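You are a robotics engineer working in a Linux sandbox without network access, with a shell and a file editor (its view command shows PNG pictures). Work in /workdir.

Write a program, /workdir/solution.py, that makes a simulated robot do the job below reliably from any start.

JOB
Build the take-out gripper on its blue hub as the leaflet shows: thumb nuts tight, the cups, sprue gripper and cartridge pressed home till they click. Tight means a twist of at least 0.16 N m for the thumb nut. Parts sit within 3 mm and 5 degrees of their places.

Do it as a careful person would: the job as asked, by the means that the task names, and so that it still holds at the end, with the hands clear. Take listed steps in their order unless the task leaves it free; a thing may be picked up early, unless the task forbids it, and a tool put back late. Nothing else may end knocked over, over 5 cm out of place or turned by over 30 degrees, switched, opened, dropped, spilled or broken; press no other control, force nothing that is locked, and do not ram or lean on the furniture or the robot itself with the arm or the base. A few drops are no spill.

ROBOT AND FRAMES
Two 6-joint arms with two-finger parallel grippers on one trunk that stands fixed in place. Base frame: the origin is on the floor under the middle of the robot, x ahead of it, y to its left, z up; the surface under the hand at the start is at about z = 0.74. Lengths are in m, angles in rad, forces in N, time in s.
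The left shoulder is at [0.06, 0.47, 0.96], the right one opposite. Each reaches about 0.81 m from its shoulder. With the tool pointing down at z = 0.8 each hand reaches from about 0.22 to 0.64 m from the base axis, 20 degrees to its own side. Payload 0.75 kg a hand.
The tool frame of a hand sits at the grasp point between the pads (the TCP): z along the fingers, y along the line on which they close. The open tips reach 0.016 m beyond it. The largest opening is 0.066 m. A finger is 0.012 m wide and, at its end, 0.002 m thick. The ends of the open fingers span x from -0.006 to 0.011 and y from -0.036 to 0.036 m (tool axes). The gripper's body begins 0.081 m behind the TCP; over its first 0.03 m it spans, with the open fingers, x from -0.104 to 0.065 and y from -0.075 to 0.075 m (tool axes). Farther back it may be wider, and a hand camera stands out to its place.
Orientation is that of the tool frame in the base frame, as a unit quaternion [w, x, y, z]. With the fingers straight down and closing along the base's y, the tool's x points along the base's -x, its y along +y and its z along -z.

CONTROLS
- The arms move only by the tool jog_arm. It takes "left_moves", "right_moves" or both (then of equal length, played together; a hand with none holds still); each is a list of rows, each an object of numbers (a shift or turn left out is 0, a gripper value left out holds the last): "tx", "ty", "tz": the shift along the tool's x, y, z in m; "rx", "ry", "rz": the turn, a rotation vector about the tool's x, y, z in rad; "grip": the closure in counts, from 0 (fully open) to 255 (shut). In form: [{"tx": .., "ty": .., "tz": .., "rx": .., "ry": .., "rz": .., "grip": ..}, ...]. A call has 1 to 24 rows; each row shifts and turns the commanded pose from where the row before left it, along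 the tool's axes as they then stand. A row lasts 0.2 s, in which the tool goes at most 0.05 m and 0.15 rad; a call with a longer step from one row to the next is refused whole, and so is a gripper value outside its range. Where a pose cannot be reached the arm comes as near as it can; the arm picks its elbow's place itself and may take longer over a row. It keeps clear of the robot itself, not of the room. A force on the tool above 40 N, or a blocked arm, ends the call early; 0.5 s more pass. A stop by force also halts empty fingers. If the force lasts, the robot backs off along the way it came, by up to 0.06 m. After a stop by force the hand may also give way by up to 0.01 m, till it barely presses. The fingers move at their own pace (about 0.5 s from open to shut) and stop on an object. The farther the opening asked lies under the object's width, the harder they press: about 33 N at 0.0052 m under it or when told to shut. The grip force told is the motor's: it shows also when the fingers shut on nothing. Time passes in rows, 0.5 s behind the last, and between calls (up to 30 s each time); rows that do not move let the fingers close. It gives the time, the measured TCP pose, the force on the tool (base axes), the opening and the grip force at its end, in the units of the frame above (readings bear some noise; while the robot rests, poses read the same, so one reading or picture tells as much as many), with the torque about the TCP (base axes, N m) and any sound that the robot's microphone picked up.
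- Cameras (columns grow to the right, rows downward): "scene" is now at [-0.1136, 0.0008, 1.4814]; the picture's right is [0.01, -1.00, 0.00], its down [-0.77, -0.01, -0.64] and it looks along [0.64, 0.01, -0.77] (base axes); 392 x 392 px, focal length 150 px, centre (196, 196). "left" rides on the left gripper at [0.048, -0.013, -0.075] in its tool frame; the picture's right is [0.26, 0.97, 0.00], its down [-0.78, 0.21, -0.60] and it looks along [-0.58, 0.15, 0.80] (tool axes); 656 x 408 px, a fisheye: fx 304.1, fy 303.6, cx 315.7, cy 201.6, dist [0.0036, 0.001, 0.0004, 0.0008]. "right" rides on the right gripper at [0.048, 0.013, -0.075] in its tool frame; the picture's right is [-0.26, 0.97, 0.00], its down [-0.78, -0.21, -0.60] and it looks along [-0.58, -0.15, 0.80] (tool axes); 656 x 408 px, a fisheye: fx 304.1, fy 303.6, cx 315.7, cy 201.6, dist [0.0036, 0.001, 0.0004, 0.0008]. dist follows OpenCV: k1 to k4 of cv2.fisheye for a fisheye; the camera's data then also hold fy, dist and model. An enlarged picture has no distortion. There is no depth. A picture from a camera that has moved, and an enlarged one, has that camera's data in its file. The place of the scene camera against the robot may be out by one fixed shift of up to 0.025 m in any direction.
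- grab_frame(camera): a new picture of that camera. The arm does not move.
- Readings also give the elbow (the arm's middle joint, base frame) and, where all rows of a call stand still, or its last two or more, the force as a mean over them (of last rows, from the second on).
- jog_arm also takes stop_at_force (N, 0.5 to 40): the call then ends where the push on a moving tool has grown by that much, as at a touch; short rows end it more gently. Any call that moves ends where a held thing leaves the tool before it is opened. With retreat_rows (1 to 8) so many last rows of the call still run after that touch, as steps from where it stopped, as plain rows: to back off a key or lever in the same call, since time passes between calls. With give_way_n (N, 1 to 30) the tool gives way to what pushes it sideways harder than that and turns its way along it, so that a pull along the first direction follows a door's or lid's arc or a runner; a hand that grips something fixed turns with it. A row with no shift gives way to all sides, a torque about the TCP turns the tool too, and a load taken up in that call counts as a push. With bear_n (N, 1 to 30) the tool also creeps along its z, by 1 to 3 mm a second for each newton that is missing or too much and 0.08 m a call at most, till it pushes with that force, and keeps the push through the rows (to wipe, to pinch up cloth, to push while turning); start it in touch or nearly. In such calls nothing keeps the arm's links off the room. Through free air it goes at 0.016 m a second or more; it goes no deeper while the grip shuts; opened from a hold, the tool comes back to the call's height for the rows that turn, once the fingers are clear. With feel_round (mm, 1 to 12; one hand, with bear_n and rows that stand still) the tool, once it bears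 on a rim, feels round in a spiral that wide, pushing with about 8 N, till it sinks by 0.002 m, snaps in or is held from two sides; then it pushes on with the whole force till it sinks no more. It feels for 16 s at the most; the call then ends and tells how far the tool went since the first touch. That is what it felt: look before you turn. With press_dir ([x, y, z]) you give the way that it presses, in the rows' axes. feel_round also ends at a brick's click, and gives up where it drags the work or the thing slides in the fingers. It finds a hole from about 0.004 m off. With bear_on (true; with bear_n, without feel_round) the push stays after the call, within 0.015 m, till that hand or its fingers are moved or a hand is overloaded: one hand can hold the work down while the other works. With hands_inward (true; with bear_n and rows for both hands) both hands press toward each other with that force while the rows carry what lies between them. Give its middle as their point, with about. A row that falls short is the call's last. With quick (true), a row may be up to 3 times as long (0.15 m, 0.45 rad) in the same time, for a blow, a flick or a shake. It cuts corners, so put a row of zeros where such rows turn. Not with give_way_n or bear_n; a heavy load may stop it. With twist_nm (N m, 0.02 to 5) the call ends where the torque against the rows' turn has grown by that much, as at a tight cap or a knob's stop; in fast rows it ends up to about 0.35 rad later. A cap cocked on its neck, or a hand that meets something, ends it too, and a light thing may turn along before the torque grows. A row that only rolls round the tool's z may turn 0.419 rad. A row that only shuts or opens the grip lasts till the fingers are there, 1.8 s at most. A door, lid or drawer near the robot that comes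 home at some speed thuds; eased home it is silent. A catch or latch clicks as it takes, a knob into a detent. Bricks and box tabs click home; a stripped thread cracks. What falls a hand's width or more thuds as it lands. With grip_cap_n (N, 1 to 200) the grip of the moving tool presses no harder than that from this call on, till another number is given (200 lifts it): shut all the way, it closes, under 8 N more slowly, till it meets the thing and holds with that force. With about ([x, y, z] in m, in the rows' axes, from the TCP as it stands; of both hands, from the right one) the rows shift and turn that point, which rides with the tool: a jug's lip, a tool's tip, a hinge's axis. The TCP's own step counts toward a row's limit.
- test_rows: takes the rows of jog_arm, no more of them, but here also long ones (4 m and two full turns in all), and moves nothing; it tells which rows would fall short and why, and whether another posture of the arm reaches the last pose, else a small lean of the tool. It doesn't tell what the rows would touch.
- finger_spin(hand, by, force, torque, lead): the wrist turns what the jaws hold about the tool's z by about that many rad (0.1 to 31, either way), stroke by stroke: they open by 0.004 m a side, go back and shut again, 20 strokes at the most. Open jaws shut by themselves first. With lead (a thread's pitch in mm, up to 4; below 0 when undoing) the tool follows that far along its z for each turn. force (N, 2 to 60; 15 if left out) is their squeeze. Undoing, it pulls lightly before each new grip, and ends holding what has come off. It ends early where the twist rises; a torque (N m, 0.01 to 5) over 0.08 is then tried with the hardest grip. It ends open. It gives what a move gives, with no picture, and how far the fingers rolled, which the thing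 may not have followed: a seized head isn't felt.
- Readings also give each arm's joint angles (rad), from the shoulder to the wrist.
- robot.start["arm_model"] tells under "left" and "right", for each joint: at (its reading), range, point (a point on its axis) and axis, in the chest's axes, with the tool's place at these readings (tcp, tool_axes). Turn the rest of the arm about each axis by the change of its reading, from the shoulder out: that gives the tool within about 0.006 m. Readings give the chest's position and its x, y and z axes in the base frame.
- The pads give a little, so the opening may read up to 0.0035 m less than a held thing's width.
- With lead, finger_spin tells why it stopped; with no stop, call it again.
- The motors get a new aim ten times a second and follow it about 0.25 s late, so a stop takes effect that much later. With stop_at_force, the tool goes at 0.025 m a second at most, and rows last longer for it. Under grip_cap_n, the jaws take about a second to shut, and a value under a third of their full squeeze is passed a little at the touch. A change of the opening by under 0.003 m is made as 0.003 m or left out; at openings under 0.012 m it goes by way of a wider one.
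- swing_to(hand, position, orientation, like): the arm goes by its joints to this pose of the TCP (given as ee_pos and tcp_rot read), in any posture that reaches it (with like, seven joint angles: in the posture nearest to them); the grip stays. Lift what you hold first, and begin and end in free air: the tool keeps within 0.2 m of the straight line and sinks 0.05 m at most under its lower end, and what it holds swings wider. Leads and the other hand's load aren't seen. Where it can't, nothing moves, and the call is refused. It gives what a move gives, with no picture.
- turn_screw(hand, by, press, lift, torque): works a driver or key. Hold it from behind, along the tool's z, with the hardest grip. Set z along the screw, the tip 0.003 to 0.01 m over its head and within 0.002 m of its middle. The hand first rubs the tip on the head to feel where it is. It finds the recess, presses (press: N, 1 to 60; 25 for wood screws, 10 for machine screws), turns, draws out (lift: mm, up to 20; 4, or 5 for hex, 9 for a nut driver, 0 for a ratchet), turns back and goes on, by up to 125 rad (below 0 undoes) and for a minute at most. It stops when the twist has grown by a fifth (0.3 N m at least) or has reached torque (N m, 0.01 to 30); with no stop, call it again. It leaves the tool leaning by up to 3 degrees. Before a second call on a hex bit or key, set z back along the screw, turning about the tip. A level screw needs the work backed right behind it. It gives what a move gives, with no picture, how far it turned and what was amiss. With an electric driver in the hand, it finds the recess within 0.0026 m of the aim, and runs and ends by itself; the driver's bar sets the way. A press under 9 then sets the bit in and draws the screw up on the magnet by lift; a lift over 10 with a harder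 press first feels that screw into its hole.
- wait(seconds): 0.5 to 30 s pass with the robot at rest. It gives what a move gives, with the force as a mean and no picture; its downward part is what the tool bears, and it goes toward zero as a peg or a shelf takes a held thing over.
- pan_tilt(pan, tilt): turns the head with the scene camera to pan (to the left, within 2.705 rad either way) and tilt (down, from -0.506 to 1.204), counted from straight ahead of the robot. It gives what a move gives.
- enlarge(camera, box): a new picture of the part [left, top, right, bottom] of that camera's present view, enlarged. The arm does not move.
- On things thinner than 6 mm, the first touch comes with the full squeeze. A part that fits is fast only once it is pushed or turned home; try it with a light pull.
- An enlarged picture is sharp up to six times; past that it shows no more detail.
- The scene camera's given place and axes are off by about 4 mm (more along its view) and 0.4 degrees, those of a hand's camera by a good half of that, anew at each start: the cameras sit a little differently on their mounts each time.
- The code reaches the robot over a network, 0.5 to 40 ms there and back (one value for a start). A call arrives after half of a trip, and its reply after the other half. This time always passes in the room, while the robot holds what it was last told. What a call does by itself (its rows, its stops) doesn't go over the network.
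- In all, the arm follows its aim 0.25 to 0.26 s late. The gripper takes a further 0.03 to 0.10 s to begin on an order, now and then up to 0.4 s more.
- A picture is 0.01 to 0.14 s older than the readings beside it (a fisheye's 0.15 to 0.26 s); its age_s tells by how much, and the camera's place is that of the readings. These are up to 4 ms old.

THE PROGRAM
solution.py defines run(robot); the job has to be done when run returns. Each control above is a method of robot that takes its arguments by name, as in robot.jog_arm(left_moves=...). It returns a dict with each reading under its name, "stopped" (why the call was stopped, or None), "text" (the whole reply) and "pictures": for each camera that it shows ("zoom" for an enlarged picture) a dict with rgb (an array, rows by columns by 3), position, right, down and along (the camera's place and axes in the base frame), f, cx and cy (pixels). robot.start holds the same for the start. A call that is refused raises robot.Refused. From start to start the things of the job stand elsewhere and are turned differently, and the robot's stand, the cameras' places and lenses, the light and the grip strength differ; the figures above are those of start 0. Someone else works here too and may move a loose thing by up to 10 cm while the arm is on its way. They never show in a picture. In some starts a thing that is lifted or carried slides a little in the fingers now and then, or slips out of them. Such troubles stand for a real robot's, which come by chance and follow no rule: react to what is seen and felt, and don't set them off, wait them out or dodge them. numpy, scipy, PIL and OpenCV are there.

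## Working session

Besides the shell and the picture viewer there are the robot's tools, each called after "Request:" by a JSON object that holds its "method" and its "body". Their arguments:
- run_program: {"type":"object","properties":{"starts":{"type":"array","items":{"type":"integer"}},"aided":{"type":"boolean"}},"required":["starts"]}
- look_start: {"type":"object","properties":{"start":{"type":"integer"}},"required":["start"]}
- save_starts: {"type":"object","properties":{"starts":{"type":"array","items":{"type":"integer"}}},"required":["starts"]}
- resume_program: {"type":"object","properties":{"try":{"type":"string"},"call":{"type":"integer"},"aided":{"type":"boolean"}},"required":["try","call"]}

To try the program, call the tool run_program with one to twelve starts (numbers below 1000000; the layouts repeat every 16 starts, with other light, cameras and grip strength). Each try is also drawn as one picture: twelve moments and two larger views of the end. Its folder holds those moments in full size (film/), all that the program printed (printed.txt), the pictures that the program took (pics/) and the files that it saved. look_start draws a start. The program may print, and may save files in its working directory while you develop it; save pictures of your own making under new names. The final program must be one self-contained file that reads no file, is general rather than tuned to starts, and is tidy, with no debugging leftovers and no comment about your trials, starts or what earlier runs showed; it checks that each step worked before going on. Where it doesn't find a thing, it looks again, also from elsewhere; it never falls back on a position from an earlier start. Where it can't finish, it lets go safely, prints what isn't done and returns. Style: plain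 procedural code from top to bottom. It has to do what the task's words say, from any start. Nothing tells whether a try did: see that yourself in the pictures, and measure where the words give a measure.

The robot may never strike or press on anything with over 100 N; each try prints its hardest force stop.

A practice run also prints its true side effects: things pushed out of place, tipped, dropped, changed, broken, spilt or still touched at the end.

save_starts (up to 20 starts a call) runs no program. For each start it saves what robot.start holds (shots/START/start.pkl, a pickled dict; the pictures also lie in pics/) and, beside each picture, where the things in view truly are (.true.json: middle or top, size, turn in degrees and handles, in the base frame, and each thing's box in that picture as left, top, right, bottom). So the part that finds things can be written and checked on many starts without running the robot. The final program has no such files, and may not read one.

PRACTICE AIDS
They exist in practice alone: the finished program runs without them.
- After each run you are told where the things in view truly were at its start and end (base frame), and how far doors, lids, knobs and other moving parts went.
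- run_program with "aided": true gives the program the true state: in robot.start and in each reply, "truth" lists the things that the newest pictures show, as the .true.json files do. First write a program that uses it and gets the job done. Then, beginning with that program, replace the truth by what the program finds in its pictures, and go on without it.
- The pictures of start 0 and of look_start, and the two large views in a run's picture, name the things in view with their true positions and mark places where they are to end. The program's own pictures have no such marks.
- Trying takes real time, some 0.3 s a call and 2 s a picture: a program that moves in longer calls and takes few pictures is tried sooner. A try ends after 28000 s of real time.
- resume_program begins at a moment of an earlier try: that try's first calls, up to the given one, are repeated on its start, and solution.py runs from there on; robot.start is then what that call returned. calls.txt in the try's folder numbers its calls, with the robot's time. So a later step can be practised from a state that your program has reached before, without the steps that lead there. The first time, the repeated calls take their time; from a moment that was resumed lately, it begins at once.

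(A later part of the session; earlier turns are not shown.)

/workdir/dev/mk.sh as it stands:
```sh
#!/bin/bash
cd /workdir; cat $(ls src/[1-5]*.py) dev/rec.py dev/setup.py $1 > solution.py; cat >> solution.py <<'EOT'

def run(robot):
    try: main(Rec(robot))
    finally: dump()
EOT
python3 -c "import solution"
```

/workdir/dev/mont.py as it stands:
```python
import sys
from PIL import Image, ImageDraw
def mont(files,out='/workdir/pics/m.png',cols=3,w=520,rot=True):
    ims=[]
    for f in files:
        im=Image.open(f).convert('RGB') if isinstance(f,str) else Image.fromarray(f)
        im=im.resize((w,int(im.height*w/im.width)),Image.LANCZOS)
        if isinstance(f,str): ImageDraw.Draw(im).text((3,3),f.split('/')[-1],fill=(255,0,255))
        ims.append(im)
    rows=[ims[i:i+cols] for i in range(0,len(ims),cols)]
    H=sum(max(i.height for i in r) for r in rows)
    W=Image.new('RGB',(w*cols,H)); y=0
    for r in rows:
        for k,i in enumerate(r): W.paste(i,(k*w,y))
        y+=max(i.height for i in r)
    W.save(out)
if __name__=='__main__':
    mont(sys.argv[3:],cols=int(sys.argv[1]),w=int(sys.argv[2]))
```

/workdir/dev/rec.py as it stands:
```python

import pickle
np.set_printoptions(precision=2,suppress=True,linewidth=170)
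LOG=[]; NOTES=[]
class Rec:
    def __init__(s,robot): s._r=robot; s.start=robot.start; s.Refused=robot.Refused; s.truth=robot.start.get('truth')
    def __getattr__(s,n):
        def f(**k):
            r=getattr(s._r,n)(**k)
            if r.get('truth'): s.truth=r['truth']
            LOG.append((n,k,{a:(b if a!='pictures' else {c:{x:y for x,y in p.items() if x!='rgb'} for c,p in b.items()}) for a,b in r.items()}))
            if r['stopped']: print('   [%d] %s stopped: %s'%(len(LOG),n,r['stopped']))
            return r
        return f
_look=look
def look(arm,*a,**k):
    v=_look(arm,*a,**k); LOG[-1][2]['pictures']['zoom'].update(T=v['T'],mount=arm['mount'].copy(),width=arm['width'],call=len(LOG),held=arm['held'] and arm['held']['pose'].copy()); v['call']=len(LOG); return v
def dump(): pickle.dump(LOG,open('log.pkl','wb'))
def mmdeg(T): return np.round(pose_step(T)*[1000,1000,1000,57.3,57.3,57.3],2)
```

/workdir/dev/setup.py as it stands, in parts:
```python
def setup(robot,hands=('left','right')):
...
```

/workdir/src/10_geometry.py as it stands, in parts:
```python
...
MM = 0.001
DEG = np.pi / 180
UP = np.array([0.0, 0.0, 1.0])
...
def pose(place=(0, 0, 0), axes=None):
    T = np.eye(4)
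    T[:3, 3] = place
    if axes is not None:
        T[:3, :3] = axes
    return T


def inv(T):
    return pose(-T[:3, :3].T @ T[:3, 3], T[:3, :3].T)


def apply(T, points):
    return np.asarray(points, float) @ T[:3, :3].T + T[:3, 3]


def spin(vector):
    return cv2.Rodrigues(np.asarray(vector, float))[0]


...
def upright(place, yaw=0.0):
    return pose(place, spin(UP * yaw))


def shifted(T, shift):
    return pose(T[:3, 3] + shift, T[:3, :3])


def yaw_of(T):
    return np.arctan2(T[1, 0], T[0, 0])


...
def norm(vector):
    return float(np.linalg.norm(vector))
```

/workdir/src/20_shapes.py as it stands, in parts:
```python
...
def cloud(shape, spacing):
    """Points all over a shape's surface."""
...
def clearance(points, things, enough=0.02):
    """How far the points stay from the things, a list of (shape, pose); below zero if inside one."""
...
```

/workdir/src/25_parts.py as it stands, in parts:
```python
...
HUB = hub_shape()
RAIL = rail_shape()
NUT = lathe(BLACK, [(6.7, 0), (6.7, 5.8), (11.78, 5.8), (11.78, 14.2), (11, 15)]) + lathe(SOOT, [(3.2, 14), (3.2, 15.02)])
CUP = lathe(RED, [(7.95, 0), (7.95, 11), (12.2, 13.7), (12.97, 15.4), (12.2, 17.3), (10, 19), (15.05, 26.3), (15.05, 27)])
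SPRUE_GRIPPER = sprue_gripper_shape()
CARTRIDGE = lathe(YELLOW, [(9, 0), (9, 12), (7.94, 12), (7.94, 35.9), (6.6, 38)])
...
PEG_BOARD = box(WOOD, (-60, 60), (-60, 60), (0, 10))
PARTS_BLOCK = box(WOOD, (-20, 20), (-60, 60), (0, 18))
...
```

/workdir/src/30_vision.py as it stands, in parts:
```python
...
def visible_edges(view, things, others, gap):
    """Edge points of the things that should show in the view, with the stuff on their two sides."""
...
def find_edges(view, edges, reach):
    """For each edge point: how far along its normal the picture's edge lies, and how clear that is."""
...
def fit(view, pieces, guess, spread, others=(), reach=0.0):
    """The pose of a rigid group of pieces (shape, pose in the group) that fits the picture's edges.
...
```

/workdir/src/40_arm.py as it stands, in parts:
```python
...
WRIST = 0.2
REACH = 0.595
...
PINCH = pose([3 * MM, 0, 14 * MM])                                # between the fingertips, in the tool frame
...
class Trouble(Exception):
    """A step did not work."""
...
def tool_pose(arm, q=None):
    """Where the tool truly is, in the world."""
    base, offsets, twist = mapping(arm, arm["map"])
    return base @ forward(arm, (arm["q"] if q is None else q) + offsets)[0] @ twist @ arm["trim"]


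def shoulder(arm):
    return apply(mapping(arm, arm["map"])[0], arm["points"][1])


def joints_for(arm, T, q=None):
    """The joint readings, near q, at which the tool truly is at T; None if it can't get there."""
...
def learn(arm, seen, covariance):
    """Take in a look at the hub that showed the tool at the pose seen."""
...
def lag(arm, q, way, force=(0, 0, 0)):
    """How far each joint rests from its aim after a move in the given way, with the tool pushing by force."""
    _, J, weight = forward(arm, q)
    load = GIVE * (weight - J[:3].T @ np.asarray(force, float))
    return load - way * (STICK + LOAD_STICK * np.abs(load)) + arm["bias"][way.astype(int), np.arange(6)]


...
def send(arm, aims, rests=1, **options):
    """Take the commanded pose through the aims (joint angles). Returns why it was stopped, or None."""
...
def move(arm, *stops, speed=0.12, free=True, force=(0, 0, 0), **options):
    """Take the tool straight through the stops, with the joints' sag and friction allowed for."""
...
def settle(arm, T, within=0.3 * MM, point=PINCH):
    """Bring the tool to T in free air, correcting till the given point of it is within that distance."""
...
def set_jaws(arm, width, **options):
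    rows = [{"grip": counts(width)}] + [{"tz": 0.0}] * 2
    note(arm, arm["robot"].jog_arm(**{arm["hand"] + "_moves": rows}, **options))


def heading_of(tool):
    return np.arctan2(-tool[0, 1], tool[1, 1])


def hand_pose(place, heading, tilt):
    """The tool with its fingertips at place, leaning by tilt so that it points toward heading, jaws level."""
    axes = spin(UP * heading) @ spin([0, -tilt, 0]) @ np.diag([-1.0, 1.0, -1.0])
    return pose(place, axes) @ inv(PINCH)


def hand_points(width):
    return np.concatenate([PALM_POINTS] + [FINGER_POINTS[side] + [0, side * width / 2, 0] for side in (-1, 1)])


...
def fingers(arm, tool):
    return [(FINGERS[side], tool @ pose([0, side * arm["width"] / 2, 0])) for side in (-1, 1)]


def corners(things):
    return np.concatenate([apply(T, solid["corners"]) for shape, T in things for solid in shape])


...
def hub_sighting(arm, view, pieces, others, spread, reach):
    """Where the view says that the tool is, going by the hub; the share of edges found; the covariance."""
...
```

```bash
cd /workdir
cat > src/50_handling.py <<'EOF'


# ---------------------------------------------------------------- things, and ways between them

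def make_thing(name, T):
    return {"name": name, "shape": SHAPES[name], "pose": T, "fitted": False}


def standing(things, *but):
    return [(thing["shape"], thing["pose"]) for thing in things if not any(thing is other for other in but)]


def moving_points(arm, width=None):
    points = hand_points(arm["width"] if width is None else width)
    held = arm["held"]
    return points if held is None else np.r_[points, apply(held["grip"], POINTS[held["name"]])]


def room(points, T, obstacles, enough=0.02):
    points = apply(T, points)
    return min(points[:, 2].min(), clearance(points, obstacles, enough))


def within_reach(arm, T):
    """T, leant toward the shoulder about the fingertips as far as it takes to reach it."""
    tips, home = (T @ PINCH)[:3, 3], shoulder(arm)
    axis = np.cross(UP, home - tips)
    lean = pose(tips, spin(axis / norm(axis) * DEG)) @ pose(-tips)
    for _ in range(40):
        if norm(T[:3, 3] - WRIST * T[:3, 2] - home) < REACH:
            break
        T = lean @ T
    return T


def travel(arm, goal, things, margin=12 * MM):
    """Go up, across and down to the goal, no higher than it takes to keep clear of the things."""
    start, end = tool_pose(arm), joints_for(arm, goal)
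    if end is None:
        raise Trouble("the %s hand cannot reach where it has to go" % arm["hand"])
    points, obstacles = moving_points(arm), standing(things, arm["held"])
    first, last = (start @ PINCH)[:3, 3], (goal @ PINCH)[:3, 3]
    count = int(max(norm(last - first) / 0.015, np.abs(end - arm["q"]).max() / 0.1)) + 2
    line = [pose(place, tool_pose(arm, q)[:3, :3]) @ inv(PINCH)
            for place, q in zip(np.linspace(first, last, count), np.linspace(arm["q"], end, count))]
    heights = []
    for T in line:
        lift = 0.0
        while lift < 0.25 and room(points, within_reach(arm, shifted(T, UP * lift)), obstacles, margin) < margin:
            lift += 0.006
        heights.append(T[2, 3] + lift)
    heights = np.array([max(heights[max(k - 1, 0):k + 2]) for k in range(count)])
    heights = np.minimum(np.maximum.accumulate(heights), np.maximum.accumulate(heights[::-1])[::-1])
    up = [shifted(start, UP * lift) for lift in np.arange(0.015, heights[0] - start[2, 3], 0.015)]
    down = [shifted(goal, UP * lift) for lift in np.arange(0.015, heights[-1] - goal[2, 3], 0.015)][::-1]
    across = [shifted(T, UP * (height - T[2, 3])) for T, height in zip(line, heights)]
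    stopped = move(arm, *[within_reach(arm, T) for T in up + across + down], goal, speed=0.15, rests=2)
    if stopped:
        raise Trouble("the %s hand was stopped on its way: %s" % (arm["hand"], stopped))


def in_sight(arm, things, *but):
    """What may hide something from the hand's camera."""
    tool, held = tool_pose(arm), arm["held"]
    if held is not None:
        held["pose"] = tool @ held["grip"]
    return standing(things, *but) + fingers(arm, tool)


def locate(arm, thing, things, reach=8 * MM):
    """Correct a standing thing's pose from a picture of the hand's camera. Returns the share of its edges found."""
    view = look(arm, corners(standing([thing])))
    others = in_sight(arm, things, thing)
    spread = [4 * MM, 4 * MM, 1 * MM, 0.5 * DEG, 0.5 * DEG, 3 * DEG]
    T, share, _ = fit(view, [(thing["shape"], np.eye(4))], thing["pose"], spread, others, reach)
    T, share, _ = fit(view, [(thing["shape"], np.eye(4))], T, spread, others)
    debug(view, [(thing["shape"], T)], others, "locate %s %.2f %s" % (thing["name"], share, mmdeg(inv(thing["pose"]) @ T)))
    if share > 0.5:
        thing["pose"] = upright(T[:3, 3], yaw_of(T))
    return share


def measure_grip(arm, things):
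    """Correct the held thing's pose in the hand. Returns the share of its edges found."""
    held, pinch = arm["held"], tool_pose(arm) @ PINCH
    others = in_sight(arm, things, held)
    view = look(arm, corners(standing([held])), 15)
    pieces = [(held["shape"], inv(PINCH) @ held["grip"])]
    spread = [2 * MM, 0.7 * MM, 2 * MM, 1.5 * DEG, 4 * DEG, 1.5 * DEG]
    T, share, _ = fit(view, pieces, pinch, spread, others, 4 * MM)
    T, share, cov = fit(view, pieces, T, spread, others)
    debug(view, [(held["shape"], T @ pieces[0][1])], others, "grip %s %.2f %s sd %s" % (held["name"], share, mmdeg(inv(pinch) @ T), np.sqrt(np.diag(cov)) * [1000, 1000, 1000, 57, 57, 57]))
    if share > 0.5:
        held["grip"] = PINCH @ inv(pinch) @ T @ pieces[0][1]
    return share


def sight_hub(arm, things):
    """Learn from a look at the hub where the hand truly is."""
    arm["trim"] = np.eye(4)
    fixed = [thing for thing in things if thing["fitted"]]
    view = look(arm, corners(standing(fixed)), 10)
    others = in_sight(arm, things, *fixed)
    seen, share, covariance = hub_sighting(arm, view, standing(fixed), others, [2 * MM] * 3 + [0.5 * DEG] * 3, 3 * MM)
    debug(view, [(s, tool_pose(arm) @ inv(seen) @ T) for s, T in standing(fixed)], others, "hub %.2f %s" % (share, mmdeg(inv(tool_pose(arm)) @ seen)))
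    if share > 0.6:
        learn(arm, seen, covariance)
    return share
EOF
cat >> src/25_parts.py <<'EOF'
SHAPES = {"hub": HUB, "cup rail": RAIL, "thumb nut": NUT, "suction cup": CUP, "sprue gripper": SPRUE_GRIPPER,
          "vacuum cartridge": CARTRIDGE, "peg board": PEG_BOARD, "parts block": PARTS_BLOCK}
POINTS = {name: cloud(shape, 5 * MM) for name, shape in SHAPES.items()}
EOF
cat >> dev/rec.py <<'EOF'
def debug(view,things,others,text):
    print('  [%d] %s'%(view.get('call',0),text))
    im=(255*(view['rgb']/255)**0.7).astype(np.uint8)
    e=visible_edges(view,list(things),list(others),4)
    if len(e['pixels']):
        o,c=find_edges(view,e,3)
        for p,a,b in zip(e['pixels'],o,c):
            cv2.circle(im,tuple(int(v) for v in np.round(p*8)),8,(0,255,0) if abs(a)<1.5 and b>0.15 else (255,0,255),-1,cv2.LINE_AA,3)
    cv2.putText(im,'%d '%view.get('call',0)+text[:32],(4,22),0,0.8,(255,255,0),2)
    cv2.imwrite('d%04d_%d.jpg'%(view.get('call',0),len(NOTES)),im[...,::-1]); NOTES.append(text)
EOF
cat >> dev/setup.py <<'EOF'
BASEZ={'cup rail':(0,90),'thumb nut':(0,0),'suction cup':(0.010,0),'sprue gripper':(0.018,90),'vacuum cartridge':(0.018,0),'peg board':(0,0),'parts block':(0,90)}
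def true_things(robot):
    things=[make_thing('hub',np.eye(4))]; things[0]['fitted']=True
    for t in robot.truth:
        if t['name'] in BASEZ:
            z,dy=BASEZ[t['name']]; things.append(make_thing(t['name'],upright([t['centre'][0]-0.5115,t['centre'][1]+0.061,z],(t['yaw']+dy)*DEG)))
    return things
def named(things,n): return [t for t in things if t['name']==n]
def tips(a): return (tool_pose(a)@PINCH)[:3,3]
def heldpos(a): return (tool_pose(a)@a['held']['grip'])
def pick0(a,th,things,point,heading,tilt,width,gap=0.016,lift=0.025):
    set_jaws(a,width+gap)
    T=hand_pose(apply(th['pose'],point),heading,tilt); travel(a,shifted(T,UP*0.03),things)
    locate(a,th,things)
    T=hand_pose(apply(th['pose'],point),heading,tilt); move(a,shifted(T,UP*0.012),T,speed=0.05); print('settled',settle(a,T,0.8*MM)*1000)
    set_jaws(a,0); print('closed',a['width'],a['squeeze'],(tool_pose(a)-T)[:3,3]*1000,a['force'])
    th['grip']=inv(tool_pose(a))@th['pose']; th['grip'][1,3]-=apply(th['grip'],point)[1]; a['held']=th
    print('lift',move(a,shifted(tool_pose(a),UP*lift),speed=0.04),a['width'],a['force'])
    measure_grip(a,things)
def push0(a,F,T=None):
    q=a['q'] if T is None else joints_for(a,T,a['q'])
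    st=send(a,[q-lag(a,q,a['way'],[0,0,-F])],rests=2); r=LOG[-1][2]
    print('F',F,'at',(heldpos(a)[:3,3] if a['held'] else tips(a))*1000,r.get(a['hand']+'_mean force'),a['width'],st,[l for l in r['text'].splitlines() if not l.startswith(('left','right','chest','head','clock'))])
EOF
cat > dev/e4.py <<'EOF'
def main(robot):
    A=setup(robot,('right',)); a=A['right']; things=true_things(robot)
    for name,point,h0,h1,tilt,w,seat in (('sprue gripper',[0,0,0.046],None,0,13,0.020,[0,0,0.066]),('vacuum cartridge',[0,0,0.032],0,41,27,0.016,[0.0909,0,0.066])):
        th=named(things,name)[0]
        pick0(a,th,things,point,yaw_of(th['pose']) if h0 is None else h0*DEG,tilt*DEG,w)
        def target(up):
            T=upright(np.array(seat)+UP*up,0)@inv(th['grip'])
            return T if h0 is None else upright(np.array(seat)+UP*up,h1*DEG-heading_of(T))@inv(th['grip'])
        travel(a,target(0.020),things)
        sight_hub(a,things); measure_grip(a,things)
        l=A['left']; 
        if h0 is None:
            travel(l,hand_pose([-0.05,0.10,0.09],-55*DEG,45*DEG),things)
        look(l,np.array(seat)+[[0,0,0.05],[0,0,-0.01]],25)
        move(a,target(0.016),speed=0.03); print('settled',settle(a,target(0.015),0.6*MM)*1000,heldpos(a)[:3,3]*1000)
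        for up in (0.011,0.008,0.005,0.002,0.0):
            move(a,target(up),speed=0.02,free=False); print(up,heldpos(a)[:3,3]*1000,a['force'])
        look(l,np.array(seat)+[[0,0,0.05],[0,0,-0.01]],25)
        for F in (5,10,15,20,25,30,35,15,0): push0(a,F)
        look(l,np.array(seat)+[[0,0,0.05],[0,0,-0.01]],25)
        set_jaws(a,w+0.008); a['held']=None; th['pose']=pose(seat)
        move(a,within_reach(a,shifted(tool_pose(a),UP*0.03))); locate(a,th,things)
    travel(a,a['home'],things)
EOF
bash dev/mk.sh dev/e4.py
```

```text
(no output)
```

Request:
{"method": "run_program", "body": {"starts": [0], "aided": true}}

```text
start 0: the program ran to its end; ended at 129 s after 106 calls; force stops 0; side effects: none; picture: runs/012_start0/film.png
truly, at the start (base frame, m): cup rail middle [0.547, 0.144, 0.771], turned -85.0 degrees; cup rail middle [0.592, 0.13, 0.771], turned -87.0 degrees; thumb nut middle [0.424, 0.143, 0.747], turned -73.0 degrees; suction cup middle [0.513, -0.211, 0.763], turned -86.0 degrees; suction cup middle [0.518, -0.275, 0.763], turned -86.0 degrees; thumb nut middle [0.487, 0.082, 0.747], turned -64.0 degrees; suction cup middle [0.577, -0.207, 0.763], turned -86.0 degrees; suction cup middle [0.581, -0.271, 0.763], turned -86.0 degrees; sprue gripper middle [0.375, -0.142, 0.78], turned -89.0 degrees; vacuum cartridge middle [0.376, -0.21, 0.771], turned -89.0 degrees; parts block middle [0.376, -0.176, 0.749], turned -89.0 degrees; peg board middle [0.547, -0.241, 0.748], turned -86.0 degrees
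truly, at the end (base frame, m): cup rail middle [0.547, 0.144, 0.771], turned -85.0 degrees; cup rail middle [0.592, 0.13, 0.771], turned -87.0 degrees; thumb nut middle [0.424, 0.143, 0.747], turned -73.0 degrees; thumb nut middle [0.487, 0.082, 0.747], turned -64.0 degrees; sprue gripper middle [0.515, -0.065, 0.829], turned -90.0 degrees; vacuum cartridge middle [0.607, -0.065, 0.819], turned -47.0 degrees; parts block middle [0.375, -0.176, 0.749], turned -88.0 degrees; gripper leaflet middle [0.738, 0.037, 0.873], turned -92.0 degrees; peg board middle [0.547, -0.241, 0.748], turned -86.0 degrees; scrap tray middle [0.525, 0.44, 0.755], turned -90.0 degrees
 grip sprue gripper 0.86 [-0.76 -0.03 -0.85 -0.08 -0.35  0.59] sd [0.09 0.02 0.13 0.07 0.15 0.17]
  [29] hub 0.92 [-0.63  0.05 -0.18  0.02 -0.07 -0.  ]
  [30] grip sprue gripper 0.90 [ 0.46  0.14 -0.96  0.09 -0.4  -0.26] sd [0.07 0.02 0.11 0.08 0.13 0.16]
settled 1.0671020103275497 [-0.22  0.87 81.23]
0.011 [ 0.04 -0.35 75.47] [1.8 1.8 1. ]
0.008 [-0.1  -0.29 74.47] [ 7.6  7.1 -0.8]
0.005 [ 0.06 -0.23 72.58] [ 8.2  7.1 -1.2]
0.002 [-0.7  -0.24 67.19] [-1.2 -0.4  0.3]
0.0 [-0.67 -0.05 67.23] [5.1 5.3 0. ]
F 5 at [-0.81 -0.1  67.3 ] [2.07, 1.93, -0.9] 0.0189 None []
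F 10 at [-1.17 -0.68 67.74] [-2.18, -3.81, 0.11] 0.0189 None []
F 15 at [-1.15 -0.75 66.93] [1.2, 0.93, 5.29] 0.0189 None []
F 20 at [-1.09 -0.73 66.93] [0.16, -0.83, 8.05] 0.0189 None []
F 25 at [-1.29 -0.91 66.8 ] [-0.45, -1.16, 10.1] 0.0189 None []
F 30 at [-1.38 -0.9  66.71] [2.1, 1.22, 12.96] 0.0189 None []
F 35 at [-1.28 -0.85 66.66] [6.91, 5.59, 16.24] 0.0189 None []
F 15 at [-1.58 -1.01 66.92] [-3.25, -4.26, 7.26] 0.0189 None []
F 0 at [-1.62 -0.57 68.65] [2.78, 2.86, -0.59] 0.0189 None []
  [60] locate sprue gripper 0.83 [-0.04  0.09  1.72 -0.07 -0.87  0.17]
  [63] locate vacuum cartridge 0.98 [-2.71 -2.72  0.77  0.52 -0.05  0.  ]
settled 0.7547031810142594
closed 0.0145 32.8 [0.23 0.33 0.59] [ 2.   2.4 -0.4]
lift None 0.0145 [ 0.5  0.9 -1.4]
  [73] grip vacuum cartridge 0.93 [ 0.07  0.06 -0.02  0.42 -0.41 -0.22] sd [0.09 0.03 0.14 0.68 0.19 1.33]
  [75] hub 0.95 [-0.37 -0.54 -0.51 -0.07 -0.17  0.07]
  [76] grip vacuum cartridge 0.90 [ 0.28  0.04 -0.3   0.   -0.32 -0.  ] sd [0.09 0.03 0.14 0.67 0.2  1.33]
settled 0.9366729044252985 [90.82  0.35 82.13]
0.011 [91.77 -0.15 76.34] [4.  2.9 1.5]
0.008 [91.27 -0.48 74.83] [-0.4 -0.3  0.9]
0.005 [91.09 -0.43 70.73] [2.1 1.  1.1]
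0.002 [91.13 -0.42 68.89] [-0.7 -1.   0.4]
0.0 [91.87 -0.07 67.67] [3.3 1.6 7. ]
F 5 at [92.15  0.15 67.64] [4.06, 2.34, 7.99] 0.0145 None []
F 10 at [92.14  0.21 67.64] [1.93, 0.73, 7.69] 0.0145 None []
F 15 at [91.7  -0.12 67.64] [0.72, 0.49, 8.1] 0.0145 None []
F 20 at [91.91 -0.02 67.29] [4.83, 3.42, 14.82] 0.0145 None []
F 25 at [91.91 -0.15 67.16] [4.79, 2.52, 19.65] 0.0145 None []
F 30 at [92.74  0.25 66.22] [6.28, 3.59, 25.02] 0.0145 None ['heard: snap']
F 35 at [92.71  0.17 64.49] [4.59, 2.74, 28.04] 0.0145 None []
F 15 at [92.2   0.05 65.01] [0.12, -0.28, 7.88] 0.0145 None []
F 0 at [92.29  0.23 64.89] [0.97, 0.47, 5.15] 0.0145 None []
  [104] locate vacuum cartridge 0.98 [ 0.42  0.02  1.19  0.11 -0.28  0.  ]
```

```bash
cd /workdir; cat > dev/last.sh <<'EOF'
#!/bin/bash
ls -d /workdir/runs/* | sort -V | tail -1
EOF
chmod +x dev/last.sh; R=$(dev/last.sh); head -30 $R/printed.txt;  python3 dev/mont.py 5 380 $R/d0*.jpg $(ls $R/pics/*zoom.png | tail -n +7)
```

```text
left mount ok True [ 43.77 -13.35 -71.99]
right mount ok True [ 47.32  12.8  -78.18]
right 0.89 [ 2.16 -0.61 -1.42 -1.88  1.3  -0.31] [-0.   -0.01 -0.   -0.01  0.   -0.  ]
right 0.96 [-0.86  0.59  0.25  0.27  0.28 -0.04] [-0.17 -0.03 -0.1  -0.01  0.04 -0.  ]
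right 0.96 [ 1.54  0.66  0.29  0.26  0.02 -0.09] [ 0.42  0.22  0.4   0.05 -0.07 -0.01]
right 0.94 [ 0.01  0.84  0.48 -0.17 -0.1   0.  ] [ 0.05  0.56  0.3  -0.1  -0.07  0.01]
[  5.7   -4.02   1.24  -3.75   0.16  -0.35  31.01  21.96 -20.82  -2.35   2.86  -0.32]
  [16] locate sprue gripper 0.84 [-3.85  2.73 -1.72 -0.25 -0.3   0.13]
settled 0.9269326944797023
closed 0.0189 33.0 [-0.35 -0.2   0.93] [1.3 1.7 0.5]
lift None 0.0189 [ 0.8 -0.4 -2.9]
  [27] grip sprue gripper 0.86 [-0.76 -0.03 -0.85 -0.08 -0.35  0.59] sd [0.09 0.02 0.13 0.07 0.15 0.17]
  [29] hub 0.92 [-0.63  0.05 -0.18  0.02 -0.07 -0.  ]
  [30] grip sprue gripper 0.90 [ 0.46  0.14 -0.96  0.09 -0.4  -0.26] sd [0.07 0.02 0.11 0.08 0.13 0.16]
settled 1.0671020103275497 [-0.22  0.87 81.23]
0.011 [ 0.04 -0.35 75.47] [1.8 1.8 1. ]
0.008 [-0.1  -0.29 74.47] [ 7.6  7.1 -0.8]
0.005 [ 0.06 -0.23 72.58] [ 8.2  7.1 -1.2]
0.002 [-0.7  -0.24 67.19] [-1.2 -0.4  0.3]
0.0 [-0.67 -0.05 67.23] [5.1 5.3 0. ]
F 5 at [-0.81 -0.1  67.3 ] [2.07, 1.93, -0.9] 0.0189 None []
F 10 at [-1.17 -0.68 67.74] [-2.18, -3.81, 0.11] 0.0189 None []
F 15 at [-1.15 -0.75 66.93] [1.2, 0.93, 5.29] 0.0189 None []
F 20 at [-1.09 -0.73 66.93] [0.16, -0.83, 8.05] 0.0189 None []
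F 25 at [-1.29 -0.91 66.8 ] [-0.45, -1.16, 10.1] 0.0189 None []
F 30 at [-1.38 -0.9  66.71] [2.1, 1.22, 12.96] 0.0189 None []
F 35 at [-1.28 -0.85 66.66] [6.91, 5.59, 16.24] 0.0189 None []
F 15 at [-1.58 -1.01 66.92] [-3.25, -4.26, 7.26] 0.0189 None []
F 0 at [-1.62 -0.57 68.65] [2.78, 2.86, -0.59] 0.0189 None []
  [60] locate sprue gripper 0.83 [-0.04  0.09  1.72 -0.07 -0.87  0.17]
```

View /workdir/pics/m.png

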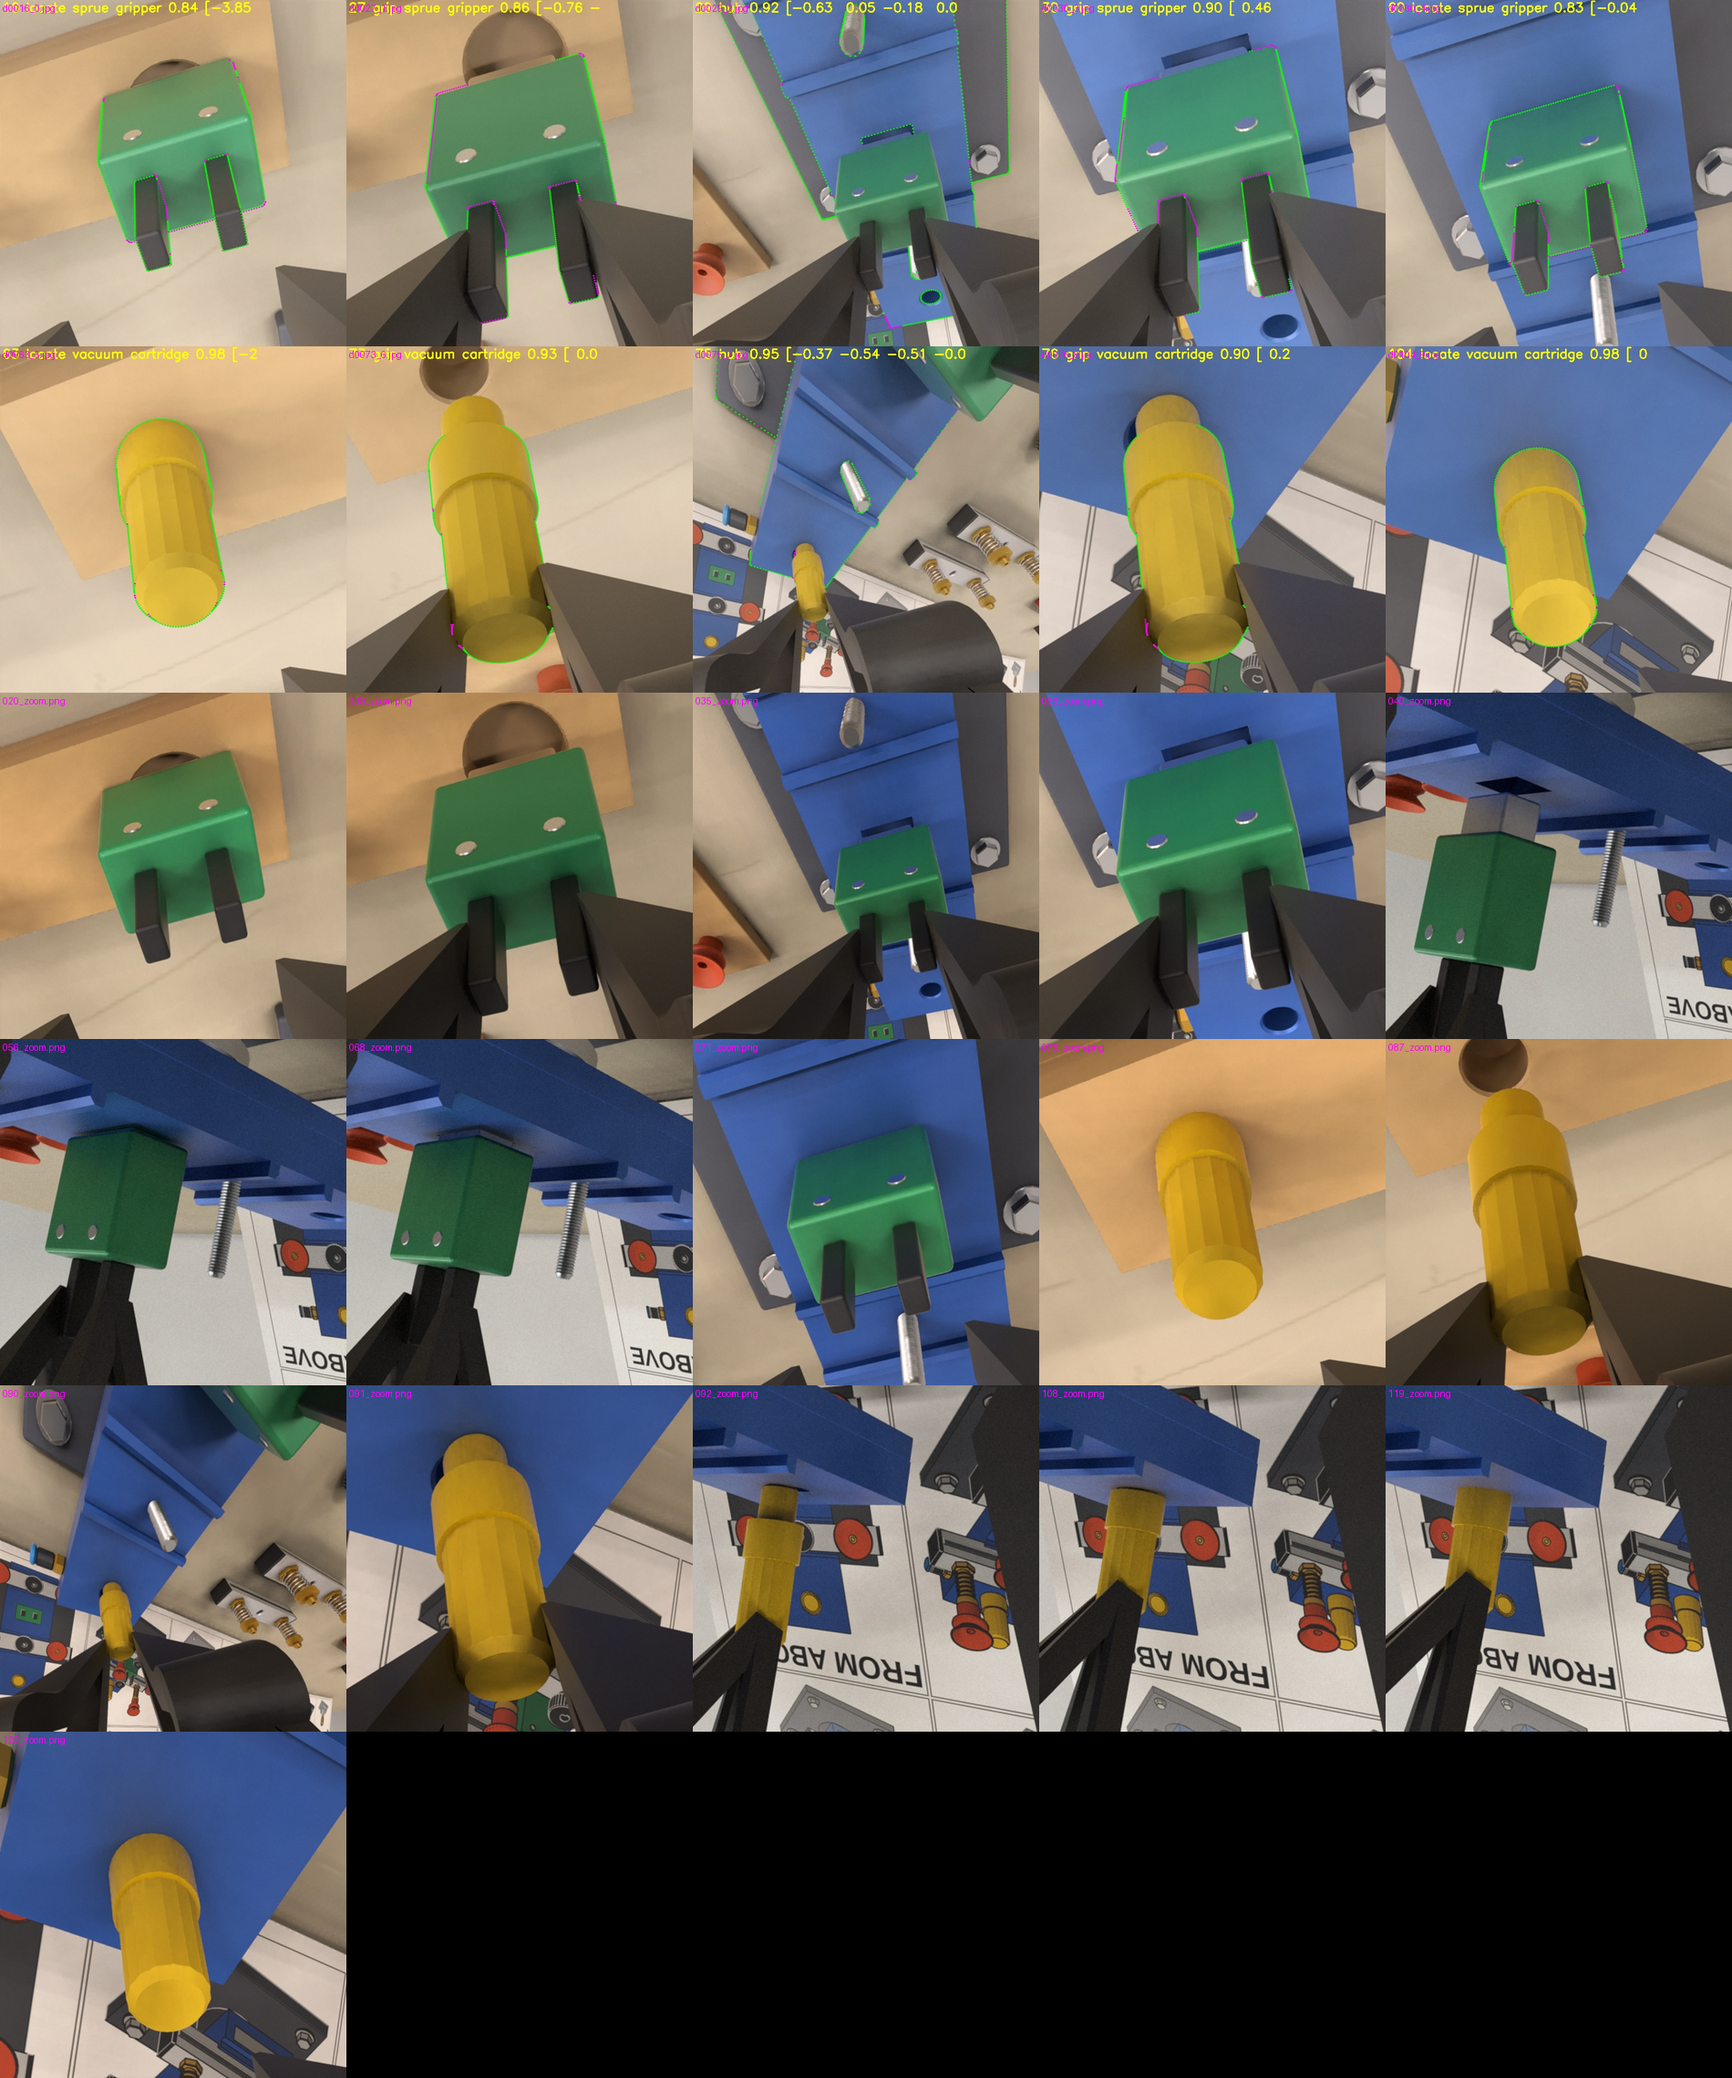

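```bash
cd /workdir; ls; ls src dev; wc -l src/* dev/*.py
```

```text
dev
pics
runs
shots
solution.py
src
start0
dev:
ba0.py
ba1.py
base0.py
crop.py
data.py
e1.py
e2.py
e3.py
e4.py
env.py
finger.py
hubfit.pkl
hubpos.py
kin.py
kindata.pkl
last.sh
mk.sh
models.py
mont.py
mount.py
off.py
rec.py
replay.py
setup.py
t1.py
t2.py
t3.py
t4.py
t5.py
t6.py

src:
10_geometry.py
20_shapes.py
25_parts.py
30_vision.py
40_arm.py
50_handling.py
   67 src/10_geometry.py
   71 src/20_shapes.py
   63 src/25_parts.py
  182 src/30_vision.py
  290 src/40_arm.py
  108 src/50_handling.py
   41 dev/ba0.py
   16 dev/ba1.py
   26 dev/base0.py
   17 dev/crop.py
   10 dev/data.py
   22 dev/e1.py
   24 dev/e2.py
   13 dev/e3.py
   23 dev/e4.py
   58 dev/env.py
   22 dev/finger.py
   19 dev/hubpos.py
   47 dev/kin.py
   40 dev/models.py
   18 dev/mont.py
   12 dev/mount.py
   10 dev/off.py
   29 dev/rec.py
   11 dev/replay.py
   44 dev/setup.py
   17 dev/t1.py
   22 dev/t2.py
   12 dev/t3.py
   14 dev/t4.py
   30 dev/t5.py
   17 dev/t6.py
 1395 total
```

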